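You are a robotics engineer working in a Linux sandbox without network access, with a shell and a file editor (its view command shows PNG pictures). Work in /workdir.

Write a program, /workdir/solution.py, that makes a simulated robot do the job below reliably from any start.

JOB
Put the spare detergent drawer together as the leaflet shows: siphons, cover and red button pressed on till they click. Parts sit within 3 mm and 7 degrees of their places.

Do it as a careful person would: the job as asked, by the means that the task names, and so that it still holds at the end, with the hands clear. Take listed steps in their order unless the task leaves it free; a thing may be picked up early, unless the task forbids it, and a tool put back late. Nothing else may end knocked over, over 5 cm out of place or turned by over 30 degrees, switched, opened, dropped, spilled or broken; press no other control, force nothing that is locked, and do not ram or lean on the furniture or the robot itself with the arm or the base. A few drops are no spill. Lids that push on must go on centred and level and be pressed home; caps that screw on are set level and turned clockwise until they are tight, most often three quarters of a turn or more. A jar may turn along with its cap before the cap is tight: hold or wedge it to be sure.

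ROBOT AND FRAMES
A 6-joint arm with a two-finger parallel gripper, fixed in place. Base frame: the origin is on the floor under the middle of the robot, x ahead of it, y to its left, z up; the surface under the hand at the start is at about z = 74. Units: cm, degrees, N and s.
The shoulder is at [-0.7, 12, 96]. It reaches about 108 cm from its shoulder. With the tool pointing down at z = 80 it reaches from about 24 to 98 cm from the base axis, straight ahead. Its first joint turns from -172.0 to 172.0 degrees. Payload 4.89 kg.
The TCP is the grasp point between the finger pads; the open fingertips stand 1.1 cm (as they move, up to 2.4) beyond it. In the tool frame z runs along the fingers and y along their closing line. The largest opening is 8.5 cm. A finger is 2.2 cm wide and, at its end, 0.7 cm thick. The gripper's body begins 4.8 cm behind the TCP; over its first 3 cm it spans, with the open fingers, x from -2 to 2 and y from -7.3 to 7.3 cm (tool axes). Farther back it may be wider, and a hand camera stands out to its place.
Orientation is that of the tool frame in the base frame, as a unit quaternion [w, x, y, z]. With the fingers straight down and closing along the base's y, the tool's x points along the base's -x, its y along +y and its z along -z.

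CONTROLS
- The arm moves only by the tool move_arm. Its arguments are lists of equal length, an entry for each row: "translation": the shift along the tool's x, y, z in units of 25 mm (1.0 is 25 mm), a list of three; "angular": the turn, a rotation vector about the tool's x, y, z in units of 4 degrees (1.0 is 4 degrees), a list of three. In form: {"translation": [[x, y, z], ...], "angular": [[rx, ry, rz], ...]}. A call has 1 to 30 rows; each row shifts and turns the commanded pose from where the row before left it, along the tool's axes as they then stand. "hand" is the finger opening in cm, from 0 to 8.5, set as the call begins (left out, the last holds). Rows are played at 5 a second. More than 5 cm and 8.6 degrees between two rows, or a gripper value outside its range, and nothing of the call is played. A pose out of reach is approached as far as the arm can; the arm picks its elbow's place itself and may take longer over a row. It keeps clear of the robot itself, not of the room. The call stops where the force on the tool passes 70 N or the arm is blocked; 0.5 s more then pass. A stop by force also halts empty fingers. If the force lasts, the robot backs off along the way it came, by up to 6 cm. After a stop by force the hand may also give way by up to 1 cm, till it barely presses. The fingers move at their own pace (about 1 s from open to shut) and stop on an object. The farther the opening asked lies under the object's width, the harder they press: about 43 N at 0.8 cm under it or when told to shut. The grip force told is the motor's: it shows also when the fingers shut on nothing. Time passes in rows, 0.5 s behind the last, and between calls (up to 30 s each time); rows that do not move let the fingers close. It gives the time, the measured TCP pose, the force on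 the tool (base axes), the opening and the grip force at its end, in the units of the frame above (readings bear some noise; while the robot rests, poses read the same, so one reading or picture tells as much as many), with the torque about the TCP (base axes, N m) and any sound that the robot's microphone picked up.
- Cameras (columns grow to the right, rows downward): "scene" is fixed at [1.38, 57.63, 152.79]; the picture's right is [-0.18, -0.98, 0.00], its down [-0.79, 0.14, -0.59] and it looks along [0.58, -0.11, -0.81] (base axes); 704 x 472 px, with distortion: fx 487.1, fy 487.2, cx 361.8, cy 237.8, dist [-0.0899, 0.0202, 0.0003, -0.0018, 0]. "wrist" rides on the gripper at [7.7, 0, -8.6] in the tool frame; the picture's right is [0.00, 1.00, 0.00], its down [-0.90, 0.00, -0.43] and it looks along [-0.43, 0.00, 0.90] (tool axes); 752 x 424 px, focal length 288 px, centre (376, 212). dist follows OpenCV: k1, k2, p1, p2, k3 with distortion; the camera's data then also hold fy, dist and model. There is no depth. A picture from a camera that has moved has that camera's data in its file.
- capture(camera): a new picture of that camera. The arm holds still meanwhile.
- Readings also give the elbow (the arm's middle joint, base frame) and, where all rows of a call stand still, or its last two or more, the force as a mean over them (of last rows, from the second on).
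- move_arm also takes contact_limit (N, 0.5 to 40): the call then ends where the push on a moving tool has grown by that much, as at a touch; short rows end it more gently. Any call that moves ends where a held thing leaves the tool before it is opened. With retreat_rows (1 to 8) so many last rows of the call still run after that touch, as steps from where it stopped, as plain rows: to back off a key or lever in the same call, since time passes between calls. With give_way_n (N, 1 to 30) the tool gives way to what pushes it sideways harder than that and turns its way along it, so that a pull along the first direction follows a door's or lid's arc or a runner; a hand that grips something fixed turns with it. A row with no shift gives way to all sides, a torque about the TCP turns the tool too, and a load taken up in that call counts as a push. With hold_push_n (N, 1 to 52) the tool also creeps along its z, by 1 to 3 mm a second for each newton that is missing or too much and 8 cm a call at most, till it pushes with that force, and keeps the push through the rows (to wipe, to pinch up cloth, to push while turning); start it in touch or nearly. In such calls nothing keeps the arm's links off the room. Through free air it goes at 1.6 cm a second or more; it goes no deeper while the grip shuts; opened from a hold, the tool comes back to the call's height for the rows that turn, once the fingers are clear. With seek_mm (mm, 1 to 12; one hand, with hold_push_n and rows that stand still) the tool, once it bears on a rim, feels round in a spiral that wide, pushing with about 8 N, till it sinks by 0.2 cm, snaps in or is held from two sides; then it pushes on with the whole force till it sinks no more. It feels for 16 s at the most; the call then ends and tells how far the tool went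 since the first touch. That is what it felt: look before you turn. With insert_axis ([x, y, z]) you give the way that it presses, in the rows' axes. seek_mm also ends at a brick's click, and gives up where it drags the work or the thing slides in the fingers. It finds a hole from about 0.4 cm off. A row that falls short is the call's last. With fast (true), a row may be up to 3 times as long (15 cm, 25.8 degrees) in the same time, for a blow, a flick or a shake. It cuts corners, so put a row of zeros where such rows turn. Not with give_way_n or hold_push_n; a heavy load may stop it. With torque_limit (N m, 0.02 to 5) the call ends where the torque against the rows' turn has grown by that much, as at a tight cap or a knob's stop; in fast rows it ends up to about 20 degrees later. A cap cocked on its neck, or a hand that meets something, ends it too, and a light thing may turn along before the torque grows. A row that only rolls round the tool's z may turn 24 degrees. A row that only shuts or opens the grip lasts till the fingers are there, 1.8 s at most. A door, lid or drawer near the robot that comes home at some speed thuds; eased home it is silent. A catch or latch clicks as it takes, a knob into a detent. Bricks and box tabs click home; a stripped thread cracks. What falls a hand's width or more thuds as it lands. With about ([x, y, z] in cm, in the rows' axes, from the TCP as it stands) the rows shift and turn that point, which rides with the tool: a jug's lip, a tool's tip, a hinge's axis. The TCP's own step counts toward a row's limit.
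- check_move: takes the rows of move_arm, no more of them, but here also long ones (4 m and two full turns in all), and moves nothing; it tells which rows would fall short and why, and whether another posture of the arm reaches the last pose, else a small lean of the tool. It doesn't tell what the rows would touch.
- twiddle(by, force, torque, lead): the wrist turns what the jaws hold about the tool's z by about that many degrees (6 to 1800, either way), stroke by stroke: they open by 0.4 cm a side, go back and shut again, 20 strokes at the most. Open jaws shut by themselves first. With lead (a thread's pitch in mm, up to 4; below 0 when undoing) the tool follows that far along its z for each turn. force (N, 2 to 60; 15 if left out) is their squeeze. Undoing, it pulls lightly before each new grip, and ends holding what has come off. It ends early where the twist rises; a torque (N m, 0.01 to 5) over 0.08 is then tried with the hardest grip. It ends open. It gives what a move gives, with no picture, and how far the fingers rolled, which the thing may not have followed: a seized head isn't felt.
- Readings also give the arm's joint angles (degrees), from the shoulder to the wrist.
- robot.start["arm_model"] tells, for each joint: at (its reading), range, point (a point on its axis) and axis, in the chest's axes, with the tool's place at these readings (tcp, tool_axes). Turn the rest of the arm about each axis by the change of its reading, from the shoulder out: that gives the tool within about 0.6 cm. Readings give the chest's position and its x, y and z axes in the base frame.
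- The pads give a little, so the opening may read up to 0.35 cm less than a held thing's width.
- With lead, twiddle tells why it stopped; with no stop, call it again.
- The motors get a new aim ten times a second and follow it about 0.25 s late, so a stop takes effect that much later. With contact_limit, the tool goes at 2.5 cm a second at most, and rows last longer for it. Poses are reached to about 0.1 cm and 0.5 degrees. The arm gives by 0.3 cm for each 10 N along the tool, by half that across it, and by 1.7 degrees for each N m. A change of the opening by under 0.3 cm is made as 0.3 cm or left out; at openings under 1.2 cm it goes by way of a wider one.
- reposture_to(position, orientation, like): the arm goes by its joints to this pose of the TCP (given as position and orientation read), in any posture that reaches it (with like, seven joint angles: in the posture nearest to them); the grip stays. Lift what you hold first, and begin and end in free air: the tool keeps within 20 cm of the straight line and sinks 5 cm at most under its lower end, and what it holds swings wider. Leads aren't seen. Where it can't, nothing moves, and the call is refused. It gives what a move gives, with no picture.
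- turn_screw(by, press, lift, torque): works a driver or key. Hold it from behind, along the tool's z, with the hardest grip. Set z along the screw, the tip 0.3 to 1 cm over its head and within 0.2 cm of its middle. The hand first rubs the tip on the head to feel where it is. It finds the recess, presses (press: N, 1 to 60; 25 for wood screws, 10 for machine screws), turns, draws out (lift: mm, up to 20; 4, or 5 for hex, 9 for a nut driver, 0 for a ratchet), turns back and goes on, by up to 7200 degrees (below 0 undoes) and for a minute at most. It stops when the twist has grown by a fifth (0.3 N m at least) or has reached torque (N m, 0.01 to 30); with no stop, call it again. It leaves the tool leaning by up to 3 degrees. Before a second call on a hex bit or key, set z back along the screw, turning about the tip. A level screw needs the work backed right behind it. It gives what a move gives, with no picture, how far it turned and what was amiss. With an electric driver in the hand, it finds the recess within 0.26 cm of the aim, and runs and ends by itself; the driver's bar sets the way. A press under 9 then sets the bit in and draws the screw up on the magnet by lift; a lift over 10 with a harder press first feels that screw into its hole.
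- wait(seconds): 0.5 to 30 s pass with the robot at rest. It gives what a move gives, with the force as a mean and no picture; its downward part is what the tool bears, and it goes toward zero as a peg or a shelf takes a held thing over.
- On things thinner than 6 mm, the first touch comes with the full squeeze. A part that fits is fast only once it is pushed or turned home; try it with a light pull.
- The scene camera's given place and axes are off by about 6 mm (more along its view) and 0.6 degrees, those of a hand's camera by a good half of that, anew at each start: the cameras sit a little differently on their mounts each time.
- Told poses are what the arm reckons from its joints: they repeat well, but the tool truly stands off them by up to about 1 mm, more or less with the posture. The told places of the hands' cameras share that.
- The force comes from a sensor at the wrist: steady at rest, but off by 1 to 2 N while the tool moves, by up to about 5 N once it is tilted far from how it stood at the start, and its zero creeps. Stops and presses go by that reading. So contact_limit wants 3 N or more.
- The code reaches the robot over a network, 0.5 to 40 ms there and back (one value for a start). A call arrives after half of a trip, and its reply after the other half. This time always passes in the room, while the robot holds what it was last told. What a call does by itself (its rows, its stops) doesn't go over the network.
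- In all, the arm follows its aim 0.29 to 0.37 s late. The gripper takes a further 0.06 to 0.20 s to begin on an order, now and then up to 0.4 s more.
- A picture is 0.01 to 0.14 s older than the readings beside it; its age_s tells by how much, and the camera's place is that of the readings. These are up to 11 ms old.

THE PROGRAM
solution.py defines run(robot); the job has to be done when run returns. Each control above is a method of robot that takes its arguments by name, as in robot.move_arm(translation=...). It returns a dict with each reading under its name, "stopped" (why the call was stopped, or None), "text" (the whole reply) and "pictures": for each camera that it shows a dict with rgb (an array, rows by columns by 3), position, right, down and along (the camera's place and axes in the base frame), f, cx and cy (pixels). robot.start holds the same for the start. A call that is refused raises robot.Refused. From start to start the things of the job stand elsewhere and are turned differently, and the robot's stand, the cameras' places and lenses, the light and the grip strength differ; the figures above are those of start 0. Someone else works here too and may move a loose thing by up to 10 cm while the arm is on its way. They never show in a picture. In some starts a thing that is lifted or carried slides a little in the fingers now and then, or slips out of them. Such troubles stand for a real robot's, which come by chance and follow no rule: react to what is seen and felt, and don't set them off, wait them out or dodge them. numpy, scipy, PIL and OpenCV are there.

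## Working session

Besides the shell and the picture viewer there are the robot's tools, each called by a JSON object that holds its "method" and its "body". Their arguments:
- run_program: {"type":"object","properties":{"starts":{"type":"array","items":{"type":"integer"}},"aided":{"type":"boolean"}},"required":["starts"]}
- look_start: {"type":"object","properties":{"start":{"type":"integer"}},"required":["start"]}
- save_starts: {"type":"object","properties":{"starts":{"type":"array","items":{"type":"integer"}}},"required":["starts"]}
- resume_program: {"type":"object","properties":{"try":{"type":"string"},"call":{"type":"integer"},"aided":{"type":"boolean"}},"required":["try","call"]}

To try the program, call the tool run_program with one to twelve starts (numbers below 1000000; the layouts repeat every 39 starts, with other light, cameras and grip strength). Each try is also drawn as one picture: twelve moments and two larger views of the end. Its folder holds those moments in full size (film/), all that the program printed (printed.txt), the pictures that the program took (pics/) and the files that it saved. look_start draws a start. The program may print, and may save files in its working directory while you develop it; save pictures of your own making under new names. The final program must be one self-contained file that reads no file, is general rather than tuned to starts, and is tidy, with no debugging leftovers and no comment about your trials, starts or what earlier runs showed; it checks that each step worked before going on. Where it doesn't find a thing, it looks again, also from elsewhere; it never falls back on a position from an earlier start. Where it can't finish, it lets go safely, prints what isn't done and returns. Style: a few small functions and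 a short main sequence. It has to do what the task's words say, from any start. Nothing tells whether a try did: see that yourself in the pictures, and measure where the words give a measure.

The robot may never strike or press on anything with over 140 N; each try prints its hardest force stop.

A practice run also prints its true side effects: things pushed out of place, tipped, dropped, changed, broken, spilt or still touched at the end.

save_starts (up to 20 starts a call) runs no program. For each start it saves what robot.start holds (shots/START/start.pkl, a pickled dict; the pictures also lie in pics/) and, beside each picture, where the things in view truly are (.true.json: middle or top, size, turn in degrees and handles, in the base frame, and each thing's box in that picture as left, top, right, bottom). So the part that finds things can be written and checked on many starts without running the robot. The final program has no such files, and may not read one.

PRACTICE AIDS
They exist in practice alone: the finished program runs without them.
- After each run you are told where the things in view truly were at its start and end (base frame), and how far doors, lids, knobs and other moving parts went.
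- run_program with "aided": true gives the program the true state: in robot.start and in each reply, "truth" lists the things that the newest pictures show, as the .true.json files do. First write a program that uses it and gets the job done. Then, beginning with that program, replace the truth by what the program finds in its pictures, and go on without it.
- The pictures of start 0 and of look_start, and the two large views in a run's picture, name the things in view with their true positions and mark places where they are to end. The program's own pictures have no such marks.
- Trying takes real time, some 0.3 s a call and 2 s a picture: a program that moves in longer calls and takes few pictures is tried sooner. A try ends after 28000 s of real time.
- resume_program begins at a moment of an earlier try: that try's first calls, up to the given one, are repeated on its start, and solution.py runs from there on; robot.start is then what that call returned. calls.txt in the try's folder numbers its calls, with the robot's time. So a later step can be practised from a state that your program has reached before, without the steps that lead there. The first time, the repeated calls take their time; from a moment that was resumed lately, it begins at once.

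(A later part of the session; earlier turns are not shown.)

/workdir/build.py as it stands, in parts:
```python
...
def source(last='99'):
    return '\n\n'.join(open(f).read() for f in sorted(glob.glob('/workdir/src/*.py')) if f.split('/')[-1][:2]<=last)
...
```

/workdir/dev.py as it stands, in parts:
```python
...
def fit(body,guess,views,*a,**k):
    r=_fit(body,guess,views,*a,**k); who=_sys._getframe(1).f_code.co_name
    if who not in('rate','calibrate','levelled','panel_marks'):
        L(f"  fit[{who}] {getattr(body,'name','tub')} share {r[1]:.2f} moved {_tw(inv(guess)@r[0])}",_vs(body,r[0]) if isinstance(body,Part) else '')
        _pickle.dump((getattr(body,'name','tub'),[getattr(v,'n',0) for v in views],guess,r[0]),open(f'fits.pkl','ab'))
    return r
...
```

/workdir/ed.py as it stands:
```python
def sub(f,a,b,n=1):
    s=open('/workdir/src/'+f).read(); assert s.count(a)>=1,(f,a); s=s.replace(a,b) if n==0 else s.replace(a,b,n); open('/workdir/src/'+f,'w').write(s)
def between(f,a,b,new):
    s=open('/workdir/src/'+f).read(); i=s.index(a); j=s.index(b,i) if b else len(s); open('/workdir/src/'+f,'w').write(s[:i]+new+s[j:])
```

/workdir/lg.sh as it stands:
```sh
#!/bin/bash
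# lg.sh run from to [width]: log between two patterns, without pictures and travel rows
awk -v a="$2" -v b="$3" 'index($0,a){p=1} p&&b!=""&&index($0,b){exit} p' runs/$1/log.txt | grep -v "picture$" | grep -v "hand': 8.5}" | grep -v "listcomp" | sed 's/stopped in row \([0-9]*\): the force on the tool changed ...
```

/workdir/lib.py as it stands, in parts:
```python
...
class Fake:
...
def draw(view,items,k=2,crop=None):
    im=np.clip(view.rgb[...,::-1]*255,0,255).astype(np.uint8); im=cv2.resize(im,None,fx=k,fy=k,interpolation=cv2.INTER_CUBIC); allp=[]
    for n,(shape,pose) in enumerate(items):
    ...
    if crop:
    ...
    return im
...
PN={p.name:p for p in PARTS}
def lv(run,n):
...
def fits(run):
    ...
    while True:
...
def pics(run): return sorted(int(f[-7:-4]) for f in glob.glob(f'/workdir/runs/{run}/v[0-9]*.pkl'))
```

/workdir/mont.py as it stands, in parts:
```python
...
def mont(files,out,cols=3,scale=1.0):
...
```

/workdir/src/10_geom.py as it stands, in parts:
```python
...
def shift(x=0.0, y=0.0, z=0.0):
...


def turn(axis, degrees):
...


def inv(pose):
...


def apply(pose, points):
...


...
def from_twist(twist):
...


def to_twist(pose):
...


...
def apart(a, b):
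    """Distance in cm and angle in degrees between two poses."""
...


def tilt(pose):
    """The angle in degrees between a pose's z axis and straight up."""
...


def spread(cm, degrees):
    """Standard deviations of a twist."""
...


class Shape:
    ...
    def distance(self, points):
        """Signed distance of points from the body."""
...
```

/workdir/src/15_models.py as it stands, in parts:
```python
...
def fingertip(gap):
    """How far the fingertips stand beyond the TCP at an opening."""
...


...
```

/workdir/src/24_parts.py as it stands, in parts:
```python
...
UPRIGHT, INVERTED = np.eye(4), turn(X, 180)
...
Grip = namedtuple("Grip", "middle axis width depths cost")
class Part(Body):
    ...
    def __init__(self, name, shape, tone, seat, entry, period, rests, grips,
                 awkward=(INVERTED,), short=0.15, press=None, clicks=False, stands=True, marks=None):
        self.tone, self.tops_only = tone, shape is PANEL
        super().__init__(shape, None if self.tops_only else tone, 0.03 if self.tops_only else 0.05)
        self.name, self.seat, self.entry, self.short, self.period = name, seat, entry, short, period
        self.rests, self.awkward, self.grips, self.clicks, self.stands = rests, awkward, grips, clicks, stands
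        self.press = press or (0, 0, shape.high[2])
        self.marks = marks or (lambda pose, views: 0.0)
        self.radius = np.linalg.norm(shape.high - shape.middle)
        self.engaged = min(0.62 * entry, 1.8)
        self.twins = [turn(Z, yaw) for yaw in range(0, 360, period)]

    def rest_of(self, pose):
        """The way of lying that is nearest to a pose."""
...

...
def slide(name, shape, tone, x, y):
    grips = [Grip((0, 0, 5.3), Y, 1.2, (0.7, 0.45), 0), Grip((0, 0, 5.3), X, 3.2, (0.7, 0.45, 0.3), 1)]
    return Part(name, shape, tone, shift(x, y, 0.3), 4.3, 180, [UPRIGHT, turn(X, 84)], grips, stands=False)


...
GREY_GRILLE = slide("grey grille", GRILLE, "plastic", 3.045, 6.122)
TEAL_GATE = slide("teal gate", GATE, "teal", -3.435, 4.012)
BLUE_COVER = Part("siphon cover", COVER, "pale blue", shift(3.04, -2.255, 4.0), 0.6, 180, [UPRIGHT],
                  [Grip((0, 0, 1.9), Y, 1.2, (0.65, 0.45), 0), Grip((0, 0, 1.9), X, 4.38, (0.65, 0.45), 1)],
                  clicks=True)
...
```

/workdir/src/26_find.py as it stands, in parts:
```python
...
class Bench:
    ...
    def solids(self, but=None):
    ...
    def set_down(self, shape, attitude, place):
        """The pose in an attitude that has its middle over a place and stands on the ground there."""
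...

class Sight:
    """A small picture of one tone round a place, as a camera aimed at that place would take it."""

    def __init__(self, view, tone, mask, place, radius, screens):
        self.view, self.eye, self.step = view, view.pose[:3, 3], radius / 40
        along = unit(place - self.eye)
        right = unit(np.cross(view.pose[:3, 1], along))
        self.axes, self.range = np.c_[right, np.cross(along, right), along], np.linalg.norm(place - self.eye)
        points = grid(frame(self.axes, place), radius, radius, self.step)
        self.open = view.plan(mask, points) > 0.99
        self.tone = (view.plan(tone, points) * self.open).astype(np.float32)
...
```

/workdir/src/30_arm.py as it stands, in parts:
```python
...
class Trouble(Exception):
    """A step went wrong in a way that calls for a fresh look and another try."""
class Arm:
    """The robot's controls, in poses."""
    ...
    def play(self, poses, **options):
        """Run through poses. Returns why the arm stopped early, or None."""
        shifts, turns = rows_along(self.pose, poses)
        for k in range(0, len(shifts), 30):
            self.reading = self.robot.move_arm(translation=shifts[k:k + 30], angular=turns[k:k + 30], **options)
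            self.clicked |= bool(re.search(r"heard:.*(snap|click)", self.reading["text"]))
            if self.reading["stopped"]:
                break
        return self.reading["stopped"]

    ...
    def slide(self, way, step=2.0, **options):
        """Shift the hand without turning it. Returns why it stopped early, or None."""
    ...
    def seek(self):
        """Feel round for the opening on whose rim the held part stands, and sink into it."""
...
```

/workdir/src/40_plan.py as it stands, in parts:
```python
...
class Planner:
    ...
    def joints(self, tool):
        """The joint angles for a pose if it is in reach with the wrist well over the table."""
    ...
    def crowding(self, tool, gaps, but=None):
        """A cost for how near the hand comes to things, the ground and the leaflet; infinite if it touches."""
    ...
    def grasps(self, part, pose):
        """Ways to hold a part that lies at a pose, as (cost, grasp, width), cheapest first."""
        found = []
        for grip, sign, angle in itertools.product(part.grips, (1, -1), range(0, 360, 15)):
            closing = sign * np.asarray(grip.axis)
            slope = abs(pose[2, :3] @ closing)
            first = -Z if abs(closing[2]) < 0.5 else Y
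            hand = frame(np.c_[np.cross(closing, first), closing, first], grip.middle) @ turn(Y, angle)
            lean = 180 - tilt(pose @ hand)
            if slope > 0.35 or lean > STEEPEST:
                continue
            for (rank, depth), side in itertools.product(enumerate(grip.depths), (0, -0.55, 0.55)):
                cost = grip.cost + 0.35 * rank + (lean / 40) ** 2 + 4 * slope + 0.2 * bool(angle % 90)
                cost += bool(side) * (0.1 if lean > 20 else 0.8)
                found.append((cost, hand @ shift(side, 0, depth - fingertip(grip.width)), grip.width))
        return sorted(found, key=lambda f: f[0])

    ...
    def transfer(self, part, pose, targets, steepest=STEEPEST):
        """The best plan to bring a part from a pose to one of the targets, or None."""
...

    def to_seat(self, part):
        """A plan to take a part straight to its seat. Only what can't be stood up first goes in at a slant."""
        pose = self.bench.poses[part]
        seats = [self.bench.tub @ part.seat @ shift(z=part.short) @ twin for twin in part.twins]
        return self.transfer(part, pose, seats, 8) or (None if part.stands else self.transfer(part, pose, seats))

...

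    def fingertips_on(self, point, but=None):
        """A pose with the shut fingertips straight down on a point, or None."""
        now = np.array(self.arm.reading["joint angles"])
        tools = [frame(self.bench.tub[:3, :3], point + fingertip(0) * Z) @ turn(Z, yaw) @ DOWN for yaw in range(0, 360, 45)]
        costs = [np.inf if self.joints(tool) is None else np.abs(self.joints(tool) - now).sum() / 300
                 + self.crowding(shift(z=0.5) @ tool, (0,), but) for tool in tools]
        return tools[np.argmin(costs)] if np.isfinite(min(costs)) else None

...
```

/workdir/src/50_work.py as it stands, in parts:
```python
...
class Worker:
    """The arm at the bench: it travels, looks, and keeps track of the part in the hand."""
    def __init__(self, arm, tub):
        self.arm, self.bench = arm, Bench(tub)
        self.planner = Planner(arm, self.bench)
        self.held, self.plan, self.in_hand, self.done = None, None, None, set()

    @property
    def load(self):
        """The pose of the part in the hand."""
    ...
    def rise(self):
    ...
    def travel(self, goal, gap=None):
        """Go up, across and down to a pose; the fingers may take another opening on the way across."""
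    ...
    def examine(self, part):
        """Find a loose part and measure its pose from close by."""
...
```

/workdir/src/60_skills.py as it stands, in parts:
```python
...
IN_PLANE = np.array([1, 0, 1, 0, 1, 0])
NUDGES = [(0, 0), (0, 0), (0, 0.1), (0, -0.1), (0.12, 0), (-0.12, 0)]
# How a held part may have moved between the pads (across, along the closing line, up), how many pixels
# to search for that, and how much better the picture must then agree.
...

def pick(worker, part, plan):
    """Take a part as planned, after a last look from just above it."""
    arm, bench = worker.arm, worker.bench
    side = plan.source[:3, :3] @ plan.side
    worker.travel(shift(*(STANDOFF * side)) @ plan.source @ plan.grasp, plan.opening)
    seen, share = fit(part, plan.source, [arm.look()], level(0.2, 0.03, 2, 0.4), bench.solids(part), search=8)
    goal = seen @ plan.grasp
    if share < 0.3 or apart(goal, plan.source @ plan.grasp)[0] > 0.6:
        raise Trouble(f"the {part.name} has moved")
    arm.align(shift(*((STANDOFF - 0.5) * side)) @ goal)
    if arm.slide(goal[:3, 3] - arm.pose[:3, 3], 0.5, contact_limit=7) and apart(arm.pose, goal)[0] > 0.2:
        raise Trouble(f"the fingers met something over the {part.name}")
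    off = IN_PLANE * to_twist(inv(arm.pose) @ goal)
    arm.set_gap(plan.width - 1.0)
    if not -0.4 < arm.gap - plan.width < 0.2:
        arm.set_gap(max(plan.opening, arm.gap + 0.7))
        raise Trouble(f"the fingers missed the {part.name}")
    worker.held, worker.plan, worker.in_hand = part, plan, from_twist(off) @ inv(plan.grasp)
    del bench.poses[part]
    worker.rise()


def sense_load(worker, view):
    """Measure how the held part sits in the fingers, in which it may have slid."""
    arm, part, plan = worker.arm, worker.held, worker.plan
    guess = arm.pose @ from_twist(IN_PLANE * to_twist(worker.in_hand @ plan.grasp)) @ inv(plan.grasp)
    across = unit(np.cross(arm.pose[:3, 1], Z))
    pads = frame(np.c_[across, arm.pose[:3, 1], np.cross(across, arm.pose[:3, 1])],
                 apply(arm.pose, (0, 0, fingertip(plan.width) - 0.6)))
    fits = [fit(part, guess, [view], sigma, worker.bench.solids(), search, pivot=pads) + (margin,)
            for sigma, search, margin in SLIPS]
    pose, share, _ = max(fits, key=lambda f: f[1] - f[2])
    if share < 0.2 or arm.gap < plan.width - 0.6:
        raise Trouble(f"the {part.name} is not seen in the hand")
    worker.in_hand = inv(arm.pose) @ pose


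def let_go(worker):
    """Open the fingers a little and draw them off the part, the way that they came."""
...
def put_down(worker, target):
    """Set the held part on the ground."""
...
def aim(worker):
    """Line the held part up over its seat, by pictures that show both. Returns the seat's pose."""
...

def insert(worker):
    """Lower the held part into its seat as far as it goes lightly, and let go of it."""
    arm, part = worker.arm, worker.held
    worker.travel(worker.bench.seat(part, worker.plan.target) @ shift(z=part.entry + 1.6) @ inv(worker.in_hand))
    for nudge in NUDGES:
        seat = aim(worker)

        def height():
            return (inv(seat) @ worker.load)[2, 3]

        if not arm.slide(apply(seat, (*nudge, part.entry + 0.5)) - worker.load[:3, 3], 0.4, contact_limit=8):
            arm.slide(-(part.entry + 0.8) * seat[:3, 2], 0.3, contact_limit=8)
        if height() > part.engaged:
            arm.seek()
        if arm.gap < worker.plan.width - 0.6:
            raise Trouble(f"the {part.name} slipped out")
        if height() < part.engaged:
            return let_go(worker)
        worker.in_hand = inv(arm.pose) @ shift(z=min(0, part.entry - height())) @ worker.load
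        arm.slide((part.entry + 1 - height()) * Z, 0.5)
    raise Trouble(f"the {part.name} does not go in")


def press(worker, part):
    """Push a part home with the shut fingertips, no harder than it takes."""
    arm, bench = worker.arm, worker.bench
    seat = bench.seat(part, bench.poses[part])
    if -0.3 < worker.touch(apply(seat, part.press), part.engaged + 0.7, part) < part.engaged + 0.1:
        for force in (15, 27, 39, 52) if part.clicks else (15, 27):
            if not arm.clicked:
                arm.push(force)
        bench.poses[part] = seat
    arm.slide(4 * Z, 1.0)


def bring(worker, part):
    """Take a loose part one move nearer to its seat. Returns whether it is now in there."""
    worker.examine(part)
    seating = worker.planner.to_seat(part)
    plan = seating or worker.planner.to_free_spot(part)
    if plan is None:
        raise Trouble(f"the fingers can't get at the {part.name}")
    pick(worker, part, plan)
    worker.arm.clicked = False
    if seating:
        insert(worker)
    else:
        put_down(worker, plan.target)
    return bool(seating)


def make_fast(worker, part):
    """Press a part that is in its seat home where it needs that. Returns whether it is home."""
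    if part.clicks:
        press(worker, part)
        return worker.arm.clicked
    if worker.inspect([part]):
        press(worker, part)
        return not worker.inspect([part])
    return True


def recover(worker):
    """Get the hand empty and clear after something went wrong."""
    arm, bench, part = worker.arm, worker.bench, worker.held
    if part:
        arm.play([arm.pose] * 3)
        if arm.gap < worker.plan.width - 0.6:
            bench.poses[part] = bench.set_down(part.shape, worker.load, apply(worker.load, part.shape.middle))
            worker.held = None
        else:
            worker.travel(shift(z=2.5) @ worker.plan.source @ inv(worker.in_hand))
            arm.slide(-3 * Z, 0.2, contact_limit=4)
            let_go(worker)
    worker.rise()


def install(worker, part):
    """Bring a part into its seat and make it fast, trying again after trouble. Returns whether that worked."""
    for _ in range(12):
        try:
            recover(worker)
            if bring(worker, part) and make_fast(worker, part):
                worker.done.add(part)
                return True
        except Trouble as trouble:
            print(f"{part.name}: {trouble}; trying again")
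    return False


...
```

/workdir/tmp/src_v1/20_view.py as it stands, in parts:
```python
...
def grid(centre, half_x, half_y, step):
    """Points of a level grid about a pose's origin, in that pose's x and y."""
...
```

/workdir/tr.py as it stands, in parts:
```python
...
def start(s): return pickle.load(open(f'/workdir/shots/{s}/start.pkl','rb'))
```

View /workdir/tmp/a.png

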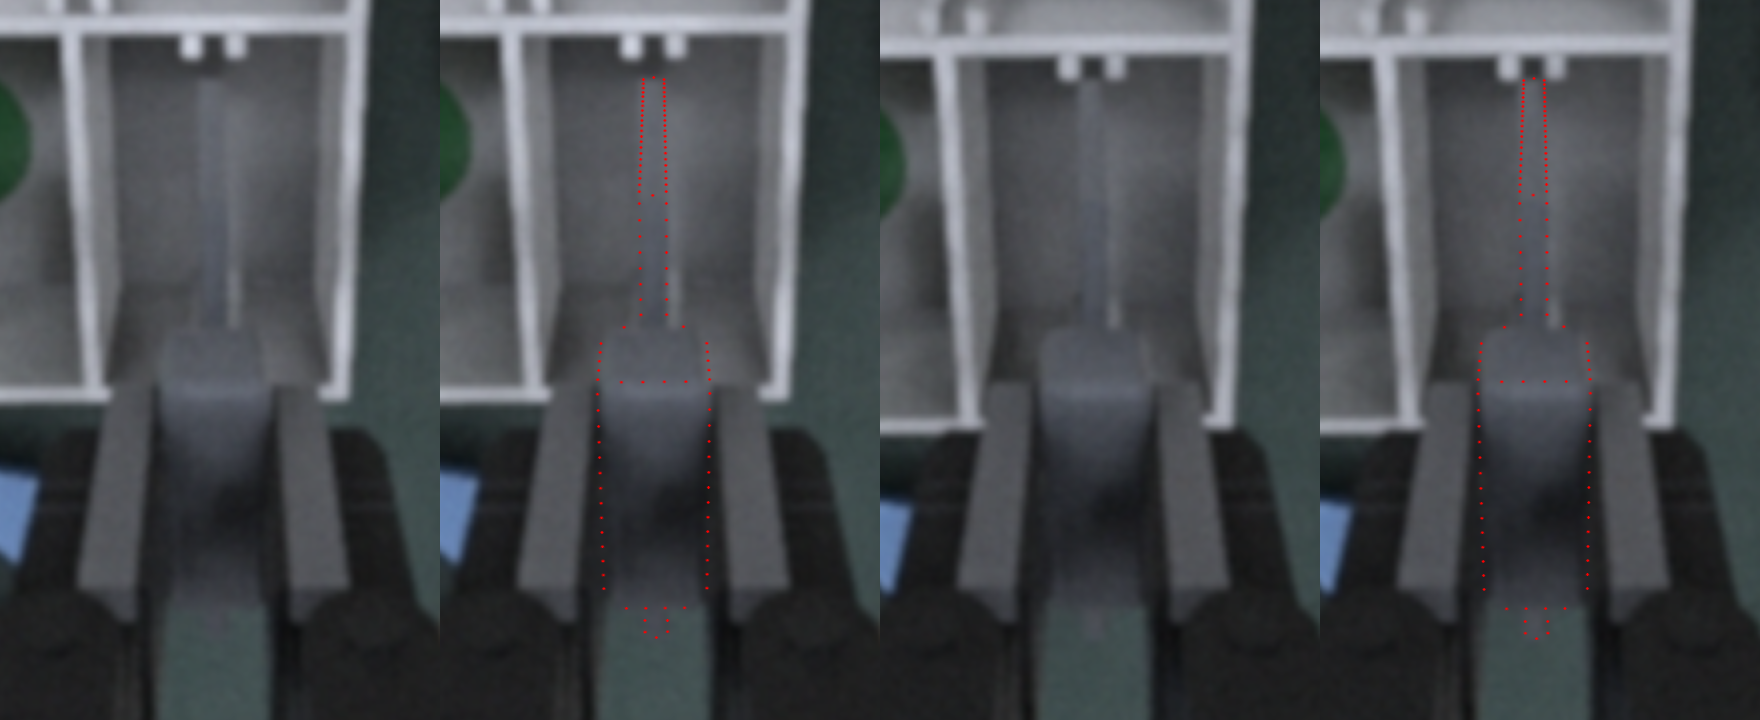

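```bash
cd /workdir; for r in 010_start0 011_start0 012_start2 012_start4 013_start2 013_start5 013_start16 013_start18; do echo "== $r"; awk '/^PICK/{p=$2" "$3; n=0} /in hand/{n++; split($0,a,"[][]"); split(a[2],t," "); split(a[4],r," "); if ((t[1]^2+t[3]^2>0.06 || r[2]^2>4) && n<=2) print p, n, $0} /left the tool/{print p, "DROP", substr($0,1,90)}' runs/$r/log.txt | cut -c1-150; done; for r in 011_start0 013_start2 013_start5 013_start16 013_start18; do echo $r $(awk '/^PICK/{p=$2} /^INSERT/{i=1;n=0} i&&/contact_limit.: 8/&&/force on the tool/{n++} /^LET_GO/{if(i)printf "%s:%d ",p,n; i=0}' runs/$r/log.txt); done
```

```text
== 010_start0
== 011_start0
== 012_start2
blue siphon 1   in hand [0.07 0.03 0.26] [0.  1.5 0. ] vs truth [-0.09 -0.12 -0.15] tilt 1
red button 1   in hand [ 0.31 -0.   -0.03] [-0.   0.3  0. ] vs truth [-0.09  0.09 -0.  ] tilt 0
== 012_start4
green siphon 1   in hand [-0.19 -0.03  0.63] [-0.   1.4 -0. ] vs truth [-0.19  0.32 -0.83] tilt 1
blue siphon 1   in hand [-0.27 -0.04  0.23] [-0.   1.  -0.1] vs truth [ 0.08 -0.03 -0.19] tilt 86
blue siphon 1   in hand [-0.24 -0.02  0.1 ] [ 0.   1.2 -0. ] vs truth [ 0.19 -0.01 -0.04] tilt 0
red button 1   in hand [-0.12 -0.03  0.23] [-0.   1.1 -0. ] vs truth [ 0.08  0.03 -0.16] tilt 0
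red button 2   in hand [-0.14 -0.02  0.27] [ 0.   1.7 -0. ] vs truth [ 0.08  0.   -0.14] tilt 1
== 013_start2
green siphon DROP    #39 t93 30r {} -> [ 14.64 -21.72  11.97] tilt 39.7 F[3. 2. 1.] gap 0.92/0 stopped in ro
green siphon DROP TROUBLE stopped in row 21: the held thing left the tool; the commanded pose is now the mea
green siphon 1   in hand [-0.06  0.03  0.76] [-0.1  3.9 -0. ] vs truth [ 0.3   0.34 -0.56] tilt 0
green siphon 2   in hand [-0.11 -0.    0.74] [-0.1  3.7 -0. ] vs truth [ 0.33  0.4  -0.5 ] tilt 4
blue siphon DROP    #129 t252 6r {'contact_limit': 8} -> [ 23.48 -23.51   5.35] tilt 44.8 F[-1. -1.  0.] ga
blue siphon DROP TROUBLE stopped in row 6: the held thing left the tool; the commanded pose is now the meas
blue siphon 1   in hand [-0.35 -0.03  0.88] [-0.   2.3 -0. ] vs truth [-0.    0.61 -0.67] tilt 10
blue siphon 2   in hand [-0.16 -0.03  0.32] [ 0.1 -0.5  0. ] vs truth [ 0.09  0.13 -0.1 ] tilt 1
red button 1   in hand [0.16 0.01 0.08] [ 0.   4.3 -0. ] vs truth [-0.18  0.1  -0.01] tilt 0
front panel 1   in hand [-0.3   0.01 -0.23] [ 0.2 -0.5 -0.2] vs truth [0.09 0.03 0.1 ] tilt 1
front panel DROP    #417 t870 7r {} -> [ 15.59 -24.72  14.3 ] tilt 0.1 F[ 0.  1. -2.] gap 0.59/0 stopped in
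front panel DROP TROUBLE stopped in row 6: the held thing left the tool; the commanded pose is now the meas
== 013_start5
green siphon 1   in hand [-0.27  0.02  0.64] [-0.   2.5 -0. ] vs truth [-0.35  0.07 -0.85] tilt 1
green siphon 2   in hand [-0.2   0.01  0.15] [ 0.  -0.1 -0. ] vs truth [ 0.07  0.12 -0.19] tilt 1
blue siphon 1   in hand [-0.22  0.04  0.28] [-0.   1.8  0. ] vs truth [ 0.3  -0.11  0.02] tilt 1
== 013_start16
green siphon 1   in hand [-0.26  0.05  0.68] [0.  2.3 0. ] vs truth [-0.38 -0.12 -0.9 ] tilt 1
blue siphon 1   in hand [-0.34  0.04 -0.01] [-0.  3.  0.] vs truth [0.08 0.1  0.09] tilt 0
== 013_start18
green siphon 1   in hand [-0.16  0.04  0.3 ] [-0.1  0.5  0. ] vs truth [ 0.04  0.03 -0.01] tilt 87
green siphon 1   in hand [-0.12  0.01  0.65] [-0.   2.6  0. ] vs truth [-0.21  0.34 -0.89] tilt 1
blue siphon 1   in hand [-0.47 -0.01  0.16] [ 0.   3.2 -0. ] vs truth [ 0.12 -0.18  0.02] tilt 1
red button 2   in hand [-0.18  0.04  0.25] [0.1 1.7 0. ] vs truth [ 0.1   0.09 -0.11] tilt 1
yellow insert 1   in hand [0.09 0.01 0.78] [-0.  -0.5  0.2] vs truth [ 0.06 -0.03 -0.02] tilt 1
011_start0
013_start2 green:5 blue:1 grey:1 siphon:1 teal:1 red:1 front:2 yellow:1
013_start5 green:1 blue:1 grey:1 siphon:1 teal:1 red:0 front:0 yellow:1
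013_start16 green:1 blue:1 grey:1 siphon:1 teal:1 red:0 front:1 yellow:1
013_start18 green:0 blue:1 grey:4 siphon:1 teal:1 red:0 front:2 yellow:0awk: fatal: cannot open file `runs/011_start0/log.txt' for reading: No such file or directory
awk: fatal: cannot open file `runs/011_start0/log.txt' for reading: No such file or directory
```

```bash
cd /workdir; ./lg.sh 013_start18 "PICK grey" "INSTALL siphon" 125 | grep -v "fit\[aim\|4r {}" | head -50; ./lg.sh 013_start2 "PICK green" "INSTALL blue" 125 | grep -A40 "^INSERT" | grep -v "fit\[aim\|4r {}" | head -36
```

```text
PICK grey grille
   #156 t322 29r h2.6 -> [24.95 -7.41 11.3 ] tilt 0.5 F[-0.  0. -0.] gap 2.55/0  
  fit[pick] grey grille share 0.64 moved [ 0.07  0.05 -0.  ] [ 1.1 -0.   0.6] vs truth [-0.02  0.09  0.17] tilt 2
   #159 t326 8r cl7 -> [24.89 -7.4   7.11] tilt 1.2 F[-0. -0.  0.] gap 2.55/0  
   #160 t327 1r h0.19 -> [24.89 -7.4   7.12] tilt 1.2 F[ 0. -0.  0.] gap 1.19/41  
   #161 t329 7r {} -> [24.87 -7.43 14.76] tilt 1.2 F[ 0. -0. -0.] gap 1.19/40  
INSERT
   #162 t332 10r {} -> [ 2.96  6.17 14.75] tilt 0.4 F[ 0. -0. -0.] gap 1.19/40  
   #163 t333 3r cl8 -> [ 2.97  6.12 12.98] tilt 0.4 F[-0.  0.  0.] gap 1.19/41  
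  in hand [-0.08  0.01 -0.02] [-0.2 -0.5  0.1] vs truth [-0.03 -0.02  0.12] tilt 1
  in hand [-0.07  0.01  0.02] [-0.2 -0.4  0.1] vs truth [-0.02 -0.    0.06] tilt 0
   #167 t336 1r {} -> [ 2.9   6.11 12.04] tilt 0.6 F[-0.  0. -0.] gap 1.19/41  
   #168 t340 17r cl8 -> [2.85 6.11 8.06] tilt 0.3 F[-0.  0.  0.] gap 1.19/40 touch r17
   #169 t342 8r {'hold_push_n': 18} -> [2.83 6.17 8.01] tilt 0.1 F[-5. -0. 18.] gap 1.19/41  
   #170 t345 9r {} -> [ 2.92  6.12 11.46] tilt 0.5 F[ 0.  0. -0.] gap 1.19/41  
  in hand [-0.02 -0.01  0.1 ] [ 0.2  0.1 -0.1] vs truth [-0.12  0.07  0.48] tilt 1
  in hand [ 0.04 -0.01  0.28] [ 0.1  0.4 -0. ] vs truth [-0.19  0.09  0.34] tilt 0
   #175 t349 1r {} -> [ 2.99  6.13 12.34] tilt 0.6 F[-0.  0.  0.] gap 1.19/41  
   #176 t350 17r cl8 -> [ 2.98  6.14 12.14] tilt 0.6 F[ 0. -1.  0.] gap 1.19/41 touch r4
   #177 t351 2r {} -> [ 2.97  6.15 12.78] tilt 0.6 F[-0. -0. -1.] gap 1.19/41  
  in hand [ 0.01 -0.01  0.33] [ 0.2  0.4 -0.1] vs truth [-0.14  0.15  0.27] tilt 1
   #180 t354 2r {} -> [ 3.07  5.95 12.35] tilt 0.4 F[-0. -0. -0.] gap 1.19/41  
   #181 t355 17r cl8 -> [ 3.05  5.96 12.17] tilt 0.5 F[-0. -0.  0.] gap 1.19/41 touch r4
   #182 t356 2r {} -> [ 3.02  5.93 12.8 ] tilt 0.5 F[ 0.  0. -1.] gap 1.19/41  
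  in hand [-0.03  0.    0.33] [ 0.2 -0.  -0. ] vs truth [-0.1   0.04  0.29] tilt 1
   #185 t359 2r {} -> [ 3.04  6.26 12.29] tilt 0.2 F[ 0. -1.  0.] gap 1.19/40  
   #186 t360 17r cl8 -> [ 3.04  6.24 12.17] tilt 0.2 F[ 0. -0.  0.] gap 1.19/40 touch r4
   #187 t361 2r {} -> [ 3.01  6.24 12.82] tilt 0.2 F[ 0. -0.  0.] gap 1.19/41  
  in hand [-0.08  0.01  0.5 ] [ 0.2 -1.   0. ] vs truth [-0.06 -0.    0.04] tilt 1
   #190 t364 2r {} -> [ 2.78  6.04 12.44] tilt 0.8 F[-0. -0.  0.] gap 1.19/41  
   #191 t368 17r cl8 -> [2.76 6.11 8.01] tilt 0.8 F[-1. -1.  8.] gap 1.19/41  
LET_GO
   #192 t370 1r h1.89 -> [2.76 6.11 8.01] tilt 0.8 F[0. 0. 0.] gap 1.88/0  
   #193 t372 5r {} -> [ 2.76  6.05 10.01] tilt 0.8 F[-0. -0. -1.] gap 1.88/0  
  fit[inspect] tub share 0.83 moved [-0.11 -0.04  0.03] [-0.  -0.  -0.1] 
  fit[inspect] grey grille share 0.70 moved [0.05 0.26 0.1 ] [ 2.9  0.4 -0.5] vs truth [-0.14 -0.1   0.07] tilt 0
  astray []
INSERT
   #72 t166 13r {} -> [ 2.99  0.81 12.45] tilt 0.3 F[ 0. -1.  0.] gap 1.91/28  
   #73 t168 4r cl8 -> [3.01 0.84 9.15] tilt 0.3 F[0. 0. 1.] gap 1.91/28  
  in hand [-0.06  0.03  0.76] [-0.1  3.9 -0. ] vs truth [ 0.3   0.34 -0.56] tilt 0
  in hand [-0.11 -0.    0.74] [-0.1  3.7 -0. ] vs truth [ 0.33  0.4  -0.5 ] tilt 4
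   #77 t171 1r {} -> [3.15 0.72 8.79] tilt 3.7 F[0. 0. 0.] gap 1.91/29  
   #78 t173 11r cl8 -> [3.13 0.71 7.99] tilt 3.7 F[-0.  1.  0.] gap 1.91/28 touch r6
   #79 t174 3r {} -> [3.12 0.69 9.21] tilt 3.7 F[ 1.  0. -1.] gap 1.91/29  
  in hand [-0.13 -0.    0.78] [-0.   3.7 -0. ] vs truth [ 0.43  0.44 -0.51] tilt 3
   #81 t175 2r {} -> [3.   0.69 8.87] tilt 3.7 F[0. 0. 0.] gap 1.91/28  
   #82 t177 11r cl8 -> [3.03 0.69 8.  ] tilt 3.7 F[-0.  1.  1.] gap 1.91/28 touch r6
   #83 t179 8r {'hold_push_n': 18} -> [3.05 0.69 8.  ] tilt 3.7 F[-4. -1. 17.] gap 1.91/28  
   #84 t180 3r {} -> [3.06 0.7  8.38] tilt 3.6 F[ 0.  1. -0.] gap 1.91/28  
  in hand [-0.14 -0.    0.79] [0.  3.9 0. ] vs truth [ 0.38  0.38 -0.56] tilt 3
  in hand [-0.13  0.04  0.8 ] [-0.1  4.   0. ] vs truth [ 0.4   0.44 -0.54] tilt 4
   #89 t185 2r {} -> [2.95 0.64 8.83] tilt 3.9 F[ 1. -0.  0.] gap 1.91/28  
   #90 t186 11r cl8 -> [2.94 0.67 8.  ] tilt 3.9 F[1. 0. 1.] gap 1.91/28 touch r6
   #91 t189 8r {'hold_push_n': 18} -> [2.92 0.67 7.99] tilt 4.0 F[-4. -2. 17.] gap 1.91/28  
   #92 t190 3r {} -> [2.94 0.66 8.46] tilt 3.9 F[ 0. -1. -1.] gap 1.91/28  
  in hand [-0.13 -0.01  0.83] [0.1 4.  0. ] vs truth [ 0.38  0.44 -0.61] tilt 4
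  in hand [-0.13  0.05  0.82] [-0.   3.9 -0. ] vs truth [ 0.37  0.44 -0.62] tilt 4
   #96 t193 2r {} -> [3.11 0.68 8.81] tilt 3.9 F[1. 0. 0.] gap 1.91/29  
   #97 t194 11r cl8 -> [3.13 0.71 7.98] tilt 3.9 F[0. 0. 1.] gap 1.91/28 touch r6
   #98 t197 8r {'hold_push_n': 18} -> [3.14 0.74 7.97] tilt 3.8 F[-4. -3. 17.] gap 1.91/28  
   #99 t198 3r {} -> [3.15 0.73 8.45] tilt 3.9 F[0. 0. 0.] gap 1.91/28  
  in hand [-0.14  0.02  0.77] [ 0.   4.1 -0. ] vs truth [ 0.36  0.46 -0.57] tilt 4
  in hand [-0.12  0.02  0.77] [-0.   4.1  0. ] vs truth [ 0.35  0.4  -0.55] tilt 4
```

```bash
cd /workdir; cat > t20.py <<'E'
from lib import *
ims=[]
for a in sys.argv[1:]:
    run,n,i=a.split(':'); n=int(n); F=fits(run)
    v=lv(run,n); ff=[f for f in F if n in f[1] and f[0]!='tub']
    for items in ([],[(PN[ff[0][0]].shape,ff[int(i)][3])]):
        im=draw(v,items,3)[3*150:3*330,3*320:3*430]; ims.append(np.ascontiguousarray(im))
mont(ims,'tmp/a.png',len(ims),1)
E
grep -A6 -m1 "^INSERT" runs/013_start16/log.txt | cut -c1-130;  python t20.py 013_start2:74:1 013_start2:76:0 014_start1:62:0
```

```text
INSERT
   #60 t155 11r {} -> [ 3.12  0.78 12.5 ] tilt 0.4 F[ 0. -0.  0.] gap 1.92/32  
   #61 t157 4r {'contact_limit': 8} -> [3.   0.87 9.08] tilt 0.5 F[ 0. -0.  0.] gap 1.92/32  
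   #62 picture
  fit[sense_load] green siphon share 0.43 moved [ 0.08  0.04 -0.06] [-0.1  0.1 -0. ] vs truth [ 0.07  0.12 -0.09] tilt 1
  fit[sense_load] green siphon share 0.43 moved [ 0.12  0.07 -0.15] [-0.2  0.3 -0. ] vs truth [ 0.1   0.17 -0.17] tilt 1
  fit[sense_load] green siphon share 0.48 moved [ 0.19  0.03 -0.21] [-1.1 -0.1 -0.5] vs truth [ 0.16  0.18 -0.24] tilt 1
```

View /workdir/tmp/a.png

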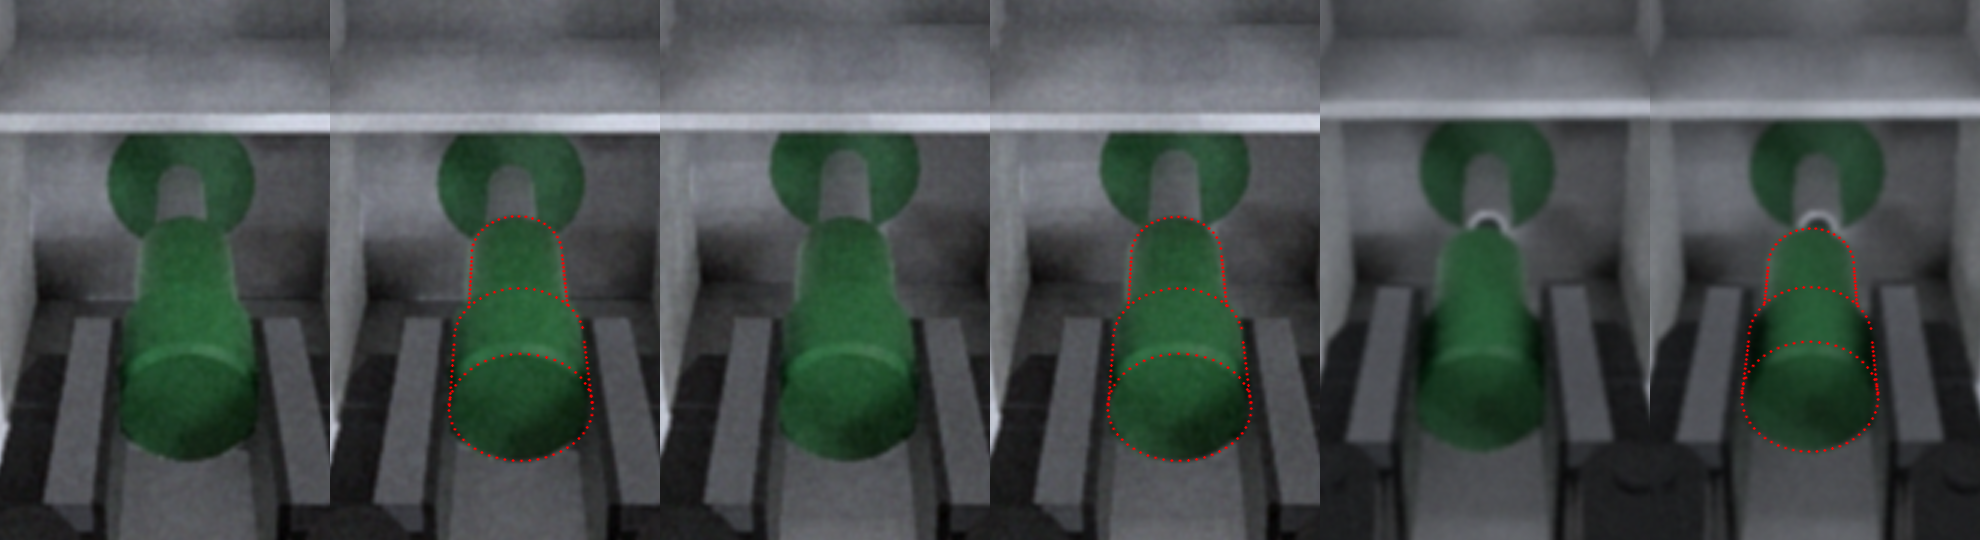

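```bash
cd /workdir; cat t19.py; cat > e1.py <<'E'
from ed import *
between('60_skills.py','# How a held part','def pick','''# How a held part may have moved between the pads since it was taken (across, along the closing line, up): hardly,
# straight down or anyhow. With each, how many pixels to search and how much better the picture must then agree.
SLIPS = [(spread((0.04, 0.05, 0.04), (0.25, 0.5, 0.25)), 4, 0), (spread((0.03, 0.05, 0.5), (0.25, 0.4, 0.25)), 25, 0.06),
         (spread((0.4, 0.1, 0.5), (4, 10, 4)), 30, 0.22)]


''')
sub('60_skills.py','''    worker.held, worker.plan, worker.in_hand = part, plan, from_twist(off) @ inv(plan.grasp)
''','''    worker.held, worker.plan = part, plan
    worker.in_hand = worker.as_taken = from_twist(off) @ inv(plan.grasp)
''')
sub('60_skills.py','''    guess = arm.pose @ from_twist(IN_PLANE * to_twist(worker.in_hand @ plan.grasp)) @ inv(plan.grasp)
''','')
sub('60_skills.py','fits = [fit(part, guess, [view]','fits = [fit(part, arm.pose @ worker.as_taken, [view]')
sub('50_work.py','''        self.held, self.plan, self.in_hand, self.done = None, None, None, set()
''','''        self.held, self.plan, self.as_taken, self.in_hand, self.done = None, None, None, None, set()
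''')
between('60_skills.py','def insert','def press','''def insert(worker):
    """Lower the held part into its seat as far as it goes lightly, and let go of it."""
    arm, part, target = worker.arm, worker.held, worker.plan.target
    planned = worker.bench.seat(part, target)
    worker.travel(planned @ shift(z=part.entry + 1.6) @ inv(worker.in_hand))
    for nudge in NUDGES:
        seat = aim(worker)

        def height():
            return (inv(seat) @ worker.load)[2, 3]

        if not arm.slide(apply(seat, (*nudge, part.entry + 0.4)) - worker.load[:3, 3], 0.4, contact_limit=8):
            if not arm.slide(-0.9 * seat[:3, 2], 0.15, contact_limit=6):
                arm.slide((target[2, 3] - planned[2, 3] - 0.45 - height()) * seat[:3, 2], 0.3, contact_limit=8)
        if height() > part.engaged and not arm.clicked:
            arm.seek()
        if arm.gap < worker.plan.width - 0.6:
            raise Trouble(f"the {part.name} slipped out")
        if height() < part.engaged or arm.clicked:
            return let_go(worker)
        arm.slide((1 + max(0, part.entry - height())) * Z, 0.5)
    raise Trouble(f"the {part.name} does not go in")


''')
sub('60_skills.py','NUDGES = [(0, 0), (0, 0), (0, 0.1), (0, -0.1), (0.12, 0), (-0.12, 0)]','NUDGES = [(0, 0), (0.12, 0.1), (-0.12, -0.1)]')
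between('60_skills.py','def bring','def make_fast','''def bring(worker, part):
    """Take a loose part one move nearer to its seat. Returns whether it is now in there."""
    worker.examine(part)
    plan = worker.planner.next_move(part)
    if plan is None:
        raise Trouble(f"the fingers can't get at the {part.name}")
    pick(worker, part, plan)
    worker.arm.clicked = False
    if worker.bench.holds(part, plan.target):
        insert(worker)
        return True
    put_down(worker, plan.target)
    return False


''')
between('60_skills.py','def recover','def install','''def recover(worker):
    """Get the hand empty and clear after something went wrong."""
    arm, bench, part = worker.arm, worker.bench, worker.held
    if part:
        arm.play([arm.pose] * 3)
        if arm.gap < worker.plan.width - 0.6:
            bench.poses[part] = bench.set_down(part.shape, worker.load, apply(worker.load, part.shape.middle))
            worker.held = None
        else:
            worker.travel(shift(z=3) @ worker.planner.parking(part, worker.plan) @ inv(worker.in_hand))
            arm.slide(-3.6 * Z, 0.2, contact_limit=4)
            let_go(worker)
    worker.rise()


''')
sub('26_find.py','''

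class Sight:''','''
    def holds(self, part, pose):
        """Whether a part at a pose is in its seat, or has at least entered it."""
        seat = self.seat(part, pose)
        x, y, z = apply(inv(seat) @ pose, part.shape.middle) - part.shape.middle
        return np.hypot(x, y) < 0.3 and z < part.engaged and apart(seat, pose)[1] < 6


class Sight:''')
between('40_plan.py','    def to_seat','    def fingertips_on','''    def open_places(self, part, attitudes):
        """Poses of a part, turned all ways, at the roomiest spot on the table in front of the board."""
        spots = grid(self.bench.tub @ shift(0, -23, 0), 24, 2, 2).reshape(-1, 3)
        free = np.min([shape.distance(apply(inv(pose), spots)) for shape, pose in self.bench.solids(part)], axis=0)
        off_reach = np.abs(np.linalg.norm(spots[:, :2] - self.arm.chain.points[0, :2], axis=1) - 58)
        spot = spots[np.argmax(np.minimum(free, part.radius + 14) - 0.25 * off_reach)]
        return [self.bench.set_down(part.shape, turn(Z, yaw) @ attitude, spot)
                for attitude in attitudes for yaw in range(0, 360, 30)]

    def onward(self, part, pose):
        """A plan to take a part straight to its seat, or else to stand it up in the open.
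        What can't stand goes in with the hand at a slant, and is let go early."""
        def seats(short):
            return [self.bench.tub @ part.seat @ shift(z=short) @ twin for twin in part.twins]

        return self.transfer(part, pose, seats(part.short), 8) or self.transfer(
            part, pose, self.open_places(part, [UPRIGHT]) if part.stands else seats(part.engaged - 0.2))

    def next_move(self, part):
        """A plan that brings a part onward; or else lays it in the open, if possible so that the next one can."""
        pose = self.bench.poses[part]
        if plan := self.onward(part, pose):
            return plan
        places = self.open_places(part, part.halfway)
        while plan := self.transfer(part, pose, places):
            if self.onward(part, plan.target):
                return plan
            places = [place for place in places if apart(place, plan.target)[1] > 40]
        places = self.open_places(part, [part.rest_of(pose)])
        return self.transfer(part, pose, [place for place in places if np.greater(apart(place, pose), (8, 50)).any()])

    def parking(self, part, plan):
        """A place in the open for a part that is held as planned, in the attitude that it was taken in."""
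        places = [place for place in self.open_places(part, [part.rest_of(plan.source)])
                  if self.joints(place @ plan.grasp) is not None and self.joints(shift(z=9) @ place @ plan.grasp) is not None
                  and self.crowding(place @ plan.grasp, (plan.width + 0.7,), part) < 3]
        return min(places, key=lambda place: apart(place, plan.source)[1], default=plan.source)

''')
sub('40_plan.py','(0, -0.55, 0.55)):','(0, -0.55, 0.55, -0.85, 0.85)):')
sub('40_plan.py','cost += bool(side) * (0.1 if lean > 20 else 0.8)','cost += bool(side) * (0.1 if lean > 20 else 0.8) + (abs(side) > 0.6)')
sub('24_parts.py','''        self.rests, self.awkward, self.grips, self.clicks, self.stands = rests, awkward, grips, clicks, stands
''','''        self.rests, self.grips, self.clicks, self.stands = rests, grips, clicks, stands
        self.halfway = [rest for rest in rests if not any(rest is other for other in (UPRIGHT, *awkward))]
''')
sub('24_parts.py','Grip((0, 0, 5.3), X, 3.2, (0.7, 0.45, 0.3), 1)]','Grip((0, 0, 5.3), X, 3.2, (0.7, 0.45, 0.3, 0.15), 1)]')
sub('30_arm.py','''            self.reading = self.robot.move_arm(translation=shifts[k:k + 30], angular=turns[k:k + 30], **options)
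''','''            try:
                self.reading = self.robot.move_arm(translation=shifts[k:k + 30], angular=turns[k:k + 30], **options)
            except self.robot.Refused as refusal:
                raise Trouble(f"a move was refused ({refusal})") from refusal
''')
E
python e1.py
```

```text
from lib import *
import time
run='012_start2'; n=pics(run)[-4]; d=lv(run,n).d
st=pickle.load(open('shots/2/start.pkl','rb')); arm=Arm(Fake(st)); w=Worker(arm,d['tub']); w.bench.poses={PN[k]:v for k,v in d['poses'].items()}
def show(part,r):
    print(part.name,r and f'w{r.width} open {r.opening:.1f} lean {180-tilt(r.source@r.grasp):.0f}->{180-tilt(r.target@r.grasp):.0f} tip {apply(r.grasp,(0,0,fingertip(r.width)))} to {apply(inv(w.bench.tub),r.target[:3,3])} up {r.target[2,:3]} side {r.source[:3,:3]@r.side}')
for k in range(3):
    t=time.time(); p=w.planner.to_seat(FRONT_PANEL) or w.planner.to_free_spot(FRONT_PANEL); show(FRONT_PANEL,p); print(time.time()-t); w.bench.poses[FRONT_PANEL]=p.target
show(GEL_INSERT,w.planner.to_seat(GEL_INSERT))
```

```bash
cd /workdir; cat > t19.py <<'E'
from lib import *
import time
run='014_start1'; n=[k for k in pics(run) if k>228][0]; d=lv(run,n).d
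st=pickle.load(open('shots/1/start.pkl','rb')); arm=Arm(Fake(st)); w=Worker(arm,d['tub']); base={PN[k]:v for k,v in d['poses'].items()}
def show(part,r):
    return r and f'w{r.width} lean {180-tilt(r.source@r.grasp):.0f}->{180-tilt(r.target@r.grasp):.0f} tip {apply(r.grasp,(0,0,fingertip(r.width))).round(1)} to {apply(inv(w.bench.tub),r.target[:3,3]).round(1)}'
for part in (GREY_GRILLE,TEAL_GATE):
  for xy in ((0,-23),(17,0)):
    for yaw in range(0,360,90):
        w.bench.poses=dict(base)
        if part is TEAL_GATE:
            for p in (GREY_GRILLE,BLUE_COVER): w.bench.poses[p]=w.bench.tub@p.seat
        w.bench.poses[part]=w.bench.set_down(part.shape,turn(Z,yaw)@turn(X,84),apply(w.bench.tub,(*xy,0)))
        t=time.time(); out=[]
        for k in range(3):
            p=w.planner.next_move(part); out.append(show(part,p))
            if p is None or w.bench.holds(part,p.target): break
            w.bench.poses[part]=p.target
        print(part.name,xy,yaw,out,round(time.time()-t))
E
python t19.py
```

```text
grey grille (0, -23) 0 ['w3.2 lean 39->45 tip [0.  0.3 4.8] to [3.  6.1 1.9]'] 1
grey grille (0, -23) 90 ['w3.2 lean 39->45 tip [0.  0.3 4.8] to [3.  6.1 1.9]'] 0
grey grille (0, -23) 180 ['w3.2 lean 6->6 tip [ 0.  -0.4  6.2] to [ 24.8 -27.8  -1. ]', 'w3.2 lean 39->45 tip [0.  0.3 4.8] to [3.  6.1 1.9]'] 2
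grey grille (0, -23) 270 ['w3.2 lean 6->6 tip [ 0.  -0.5  6.1] to [ 26.8 -24.2  -1. ]', 'w3.2 lean 39->45 tip [0.  0.3 4.8] to [3.  6.1 1.9]'] 1
grey grille (17, 0) 0 [None] 3
grey grille (17, 0) 90 ['w3.2 lean 6->6 tip [ 0.  -0.4  6.2] to [ 21.2 -25.8  -1. ]', 'w3.2 lean 39->45 tip [0.  0.3 4.8] to [3.  6.1 1.9]'] 1
grey grille (17, 0) 180 [None] 3
grey grille (17, 0) 270 [None] 1
teal gate (0, -23) 0 ['w3.2 lean 39->45 tip [0.  0.3 4.8] to [-3.4  4.   1.9]'] 0
teal gate (0, -23) 90 ['w3.2 lean 39->45 tip [0.  0.3 4.8] to [-3.4  4.   1.9]'] 0
teal gate (0, -23) 180 ['w3.2 lean 6->6 tip [ 0.  -0.4  6.2] to [ 16.8 -27.8  -1. ]', 'w3.2 lean 39->45 tip [0.  0.3 4.8] to [-3.4  4.   1.9]'] 2
teal gate (0, -23) 270 ['w3.2 lean 6->6 tip [ 0.  -0.5  6.1] to [ 18.8 -24.2  -1. ]', 'w3.2 lean 39->45 tip [0.  0.3 4.8] to [-3.4  4.   1.9]'] 1
teal gate (17, 0) 0 ['w3.2 lean 39->45 tip [0.  0.3 4.8] to [-3.4  4.   1.9]'] 0
teal gate (17, 0) 90 ['w3.2 lean 24->24 tip [0.  0.1 4.7] to [ 13.9 -27.1  -1. ]', 'w3.2 lean 39->45 tip [0.  0.3 4.8] to [-3.4  4.   1.9]'] 1
teal gate (17, 0) 180 ['w3.2 lean 39->45 tip [0.  0.5 4.6] to [-3.4  4.   1.9]'] 1
teal gate (17, 0) 270 ['w3.2 lean 6->6 tip [ 0.  -0.5  6.1] to [ 18.8 -24.2  -1. ]', 'w3.2 lean 39->45 tip [0.  0.3 4.8] to [-3.4  4.   1.9]'] 1
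```

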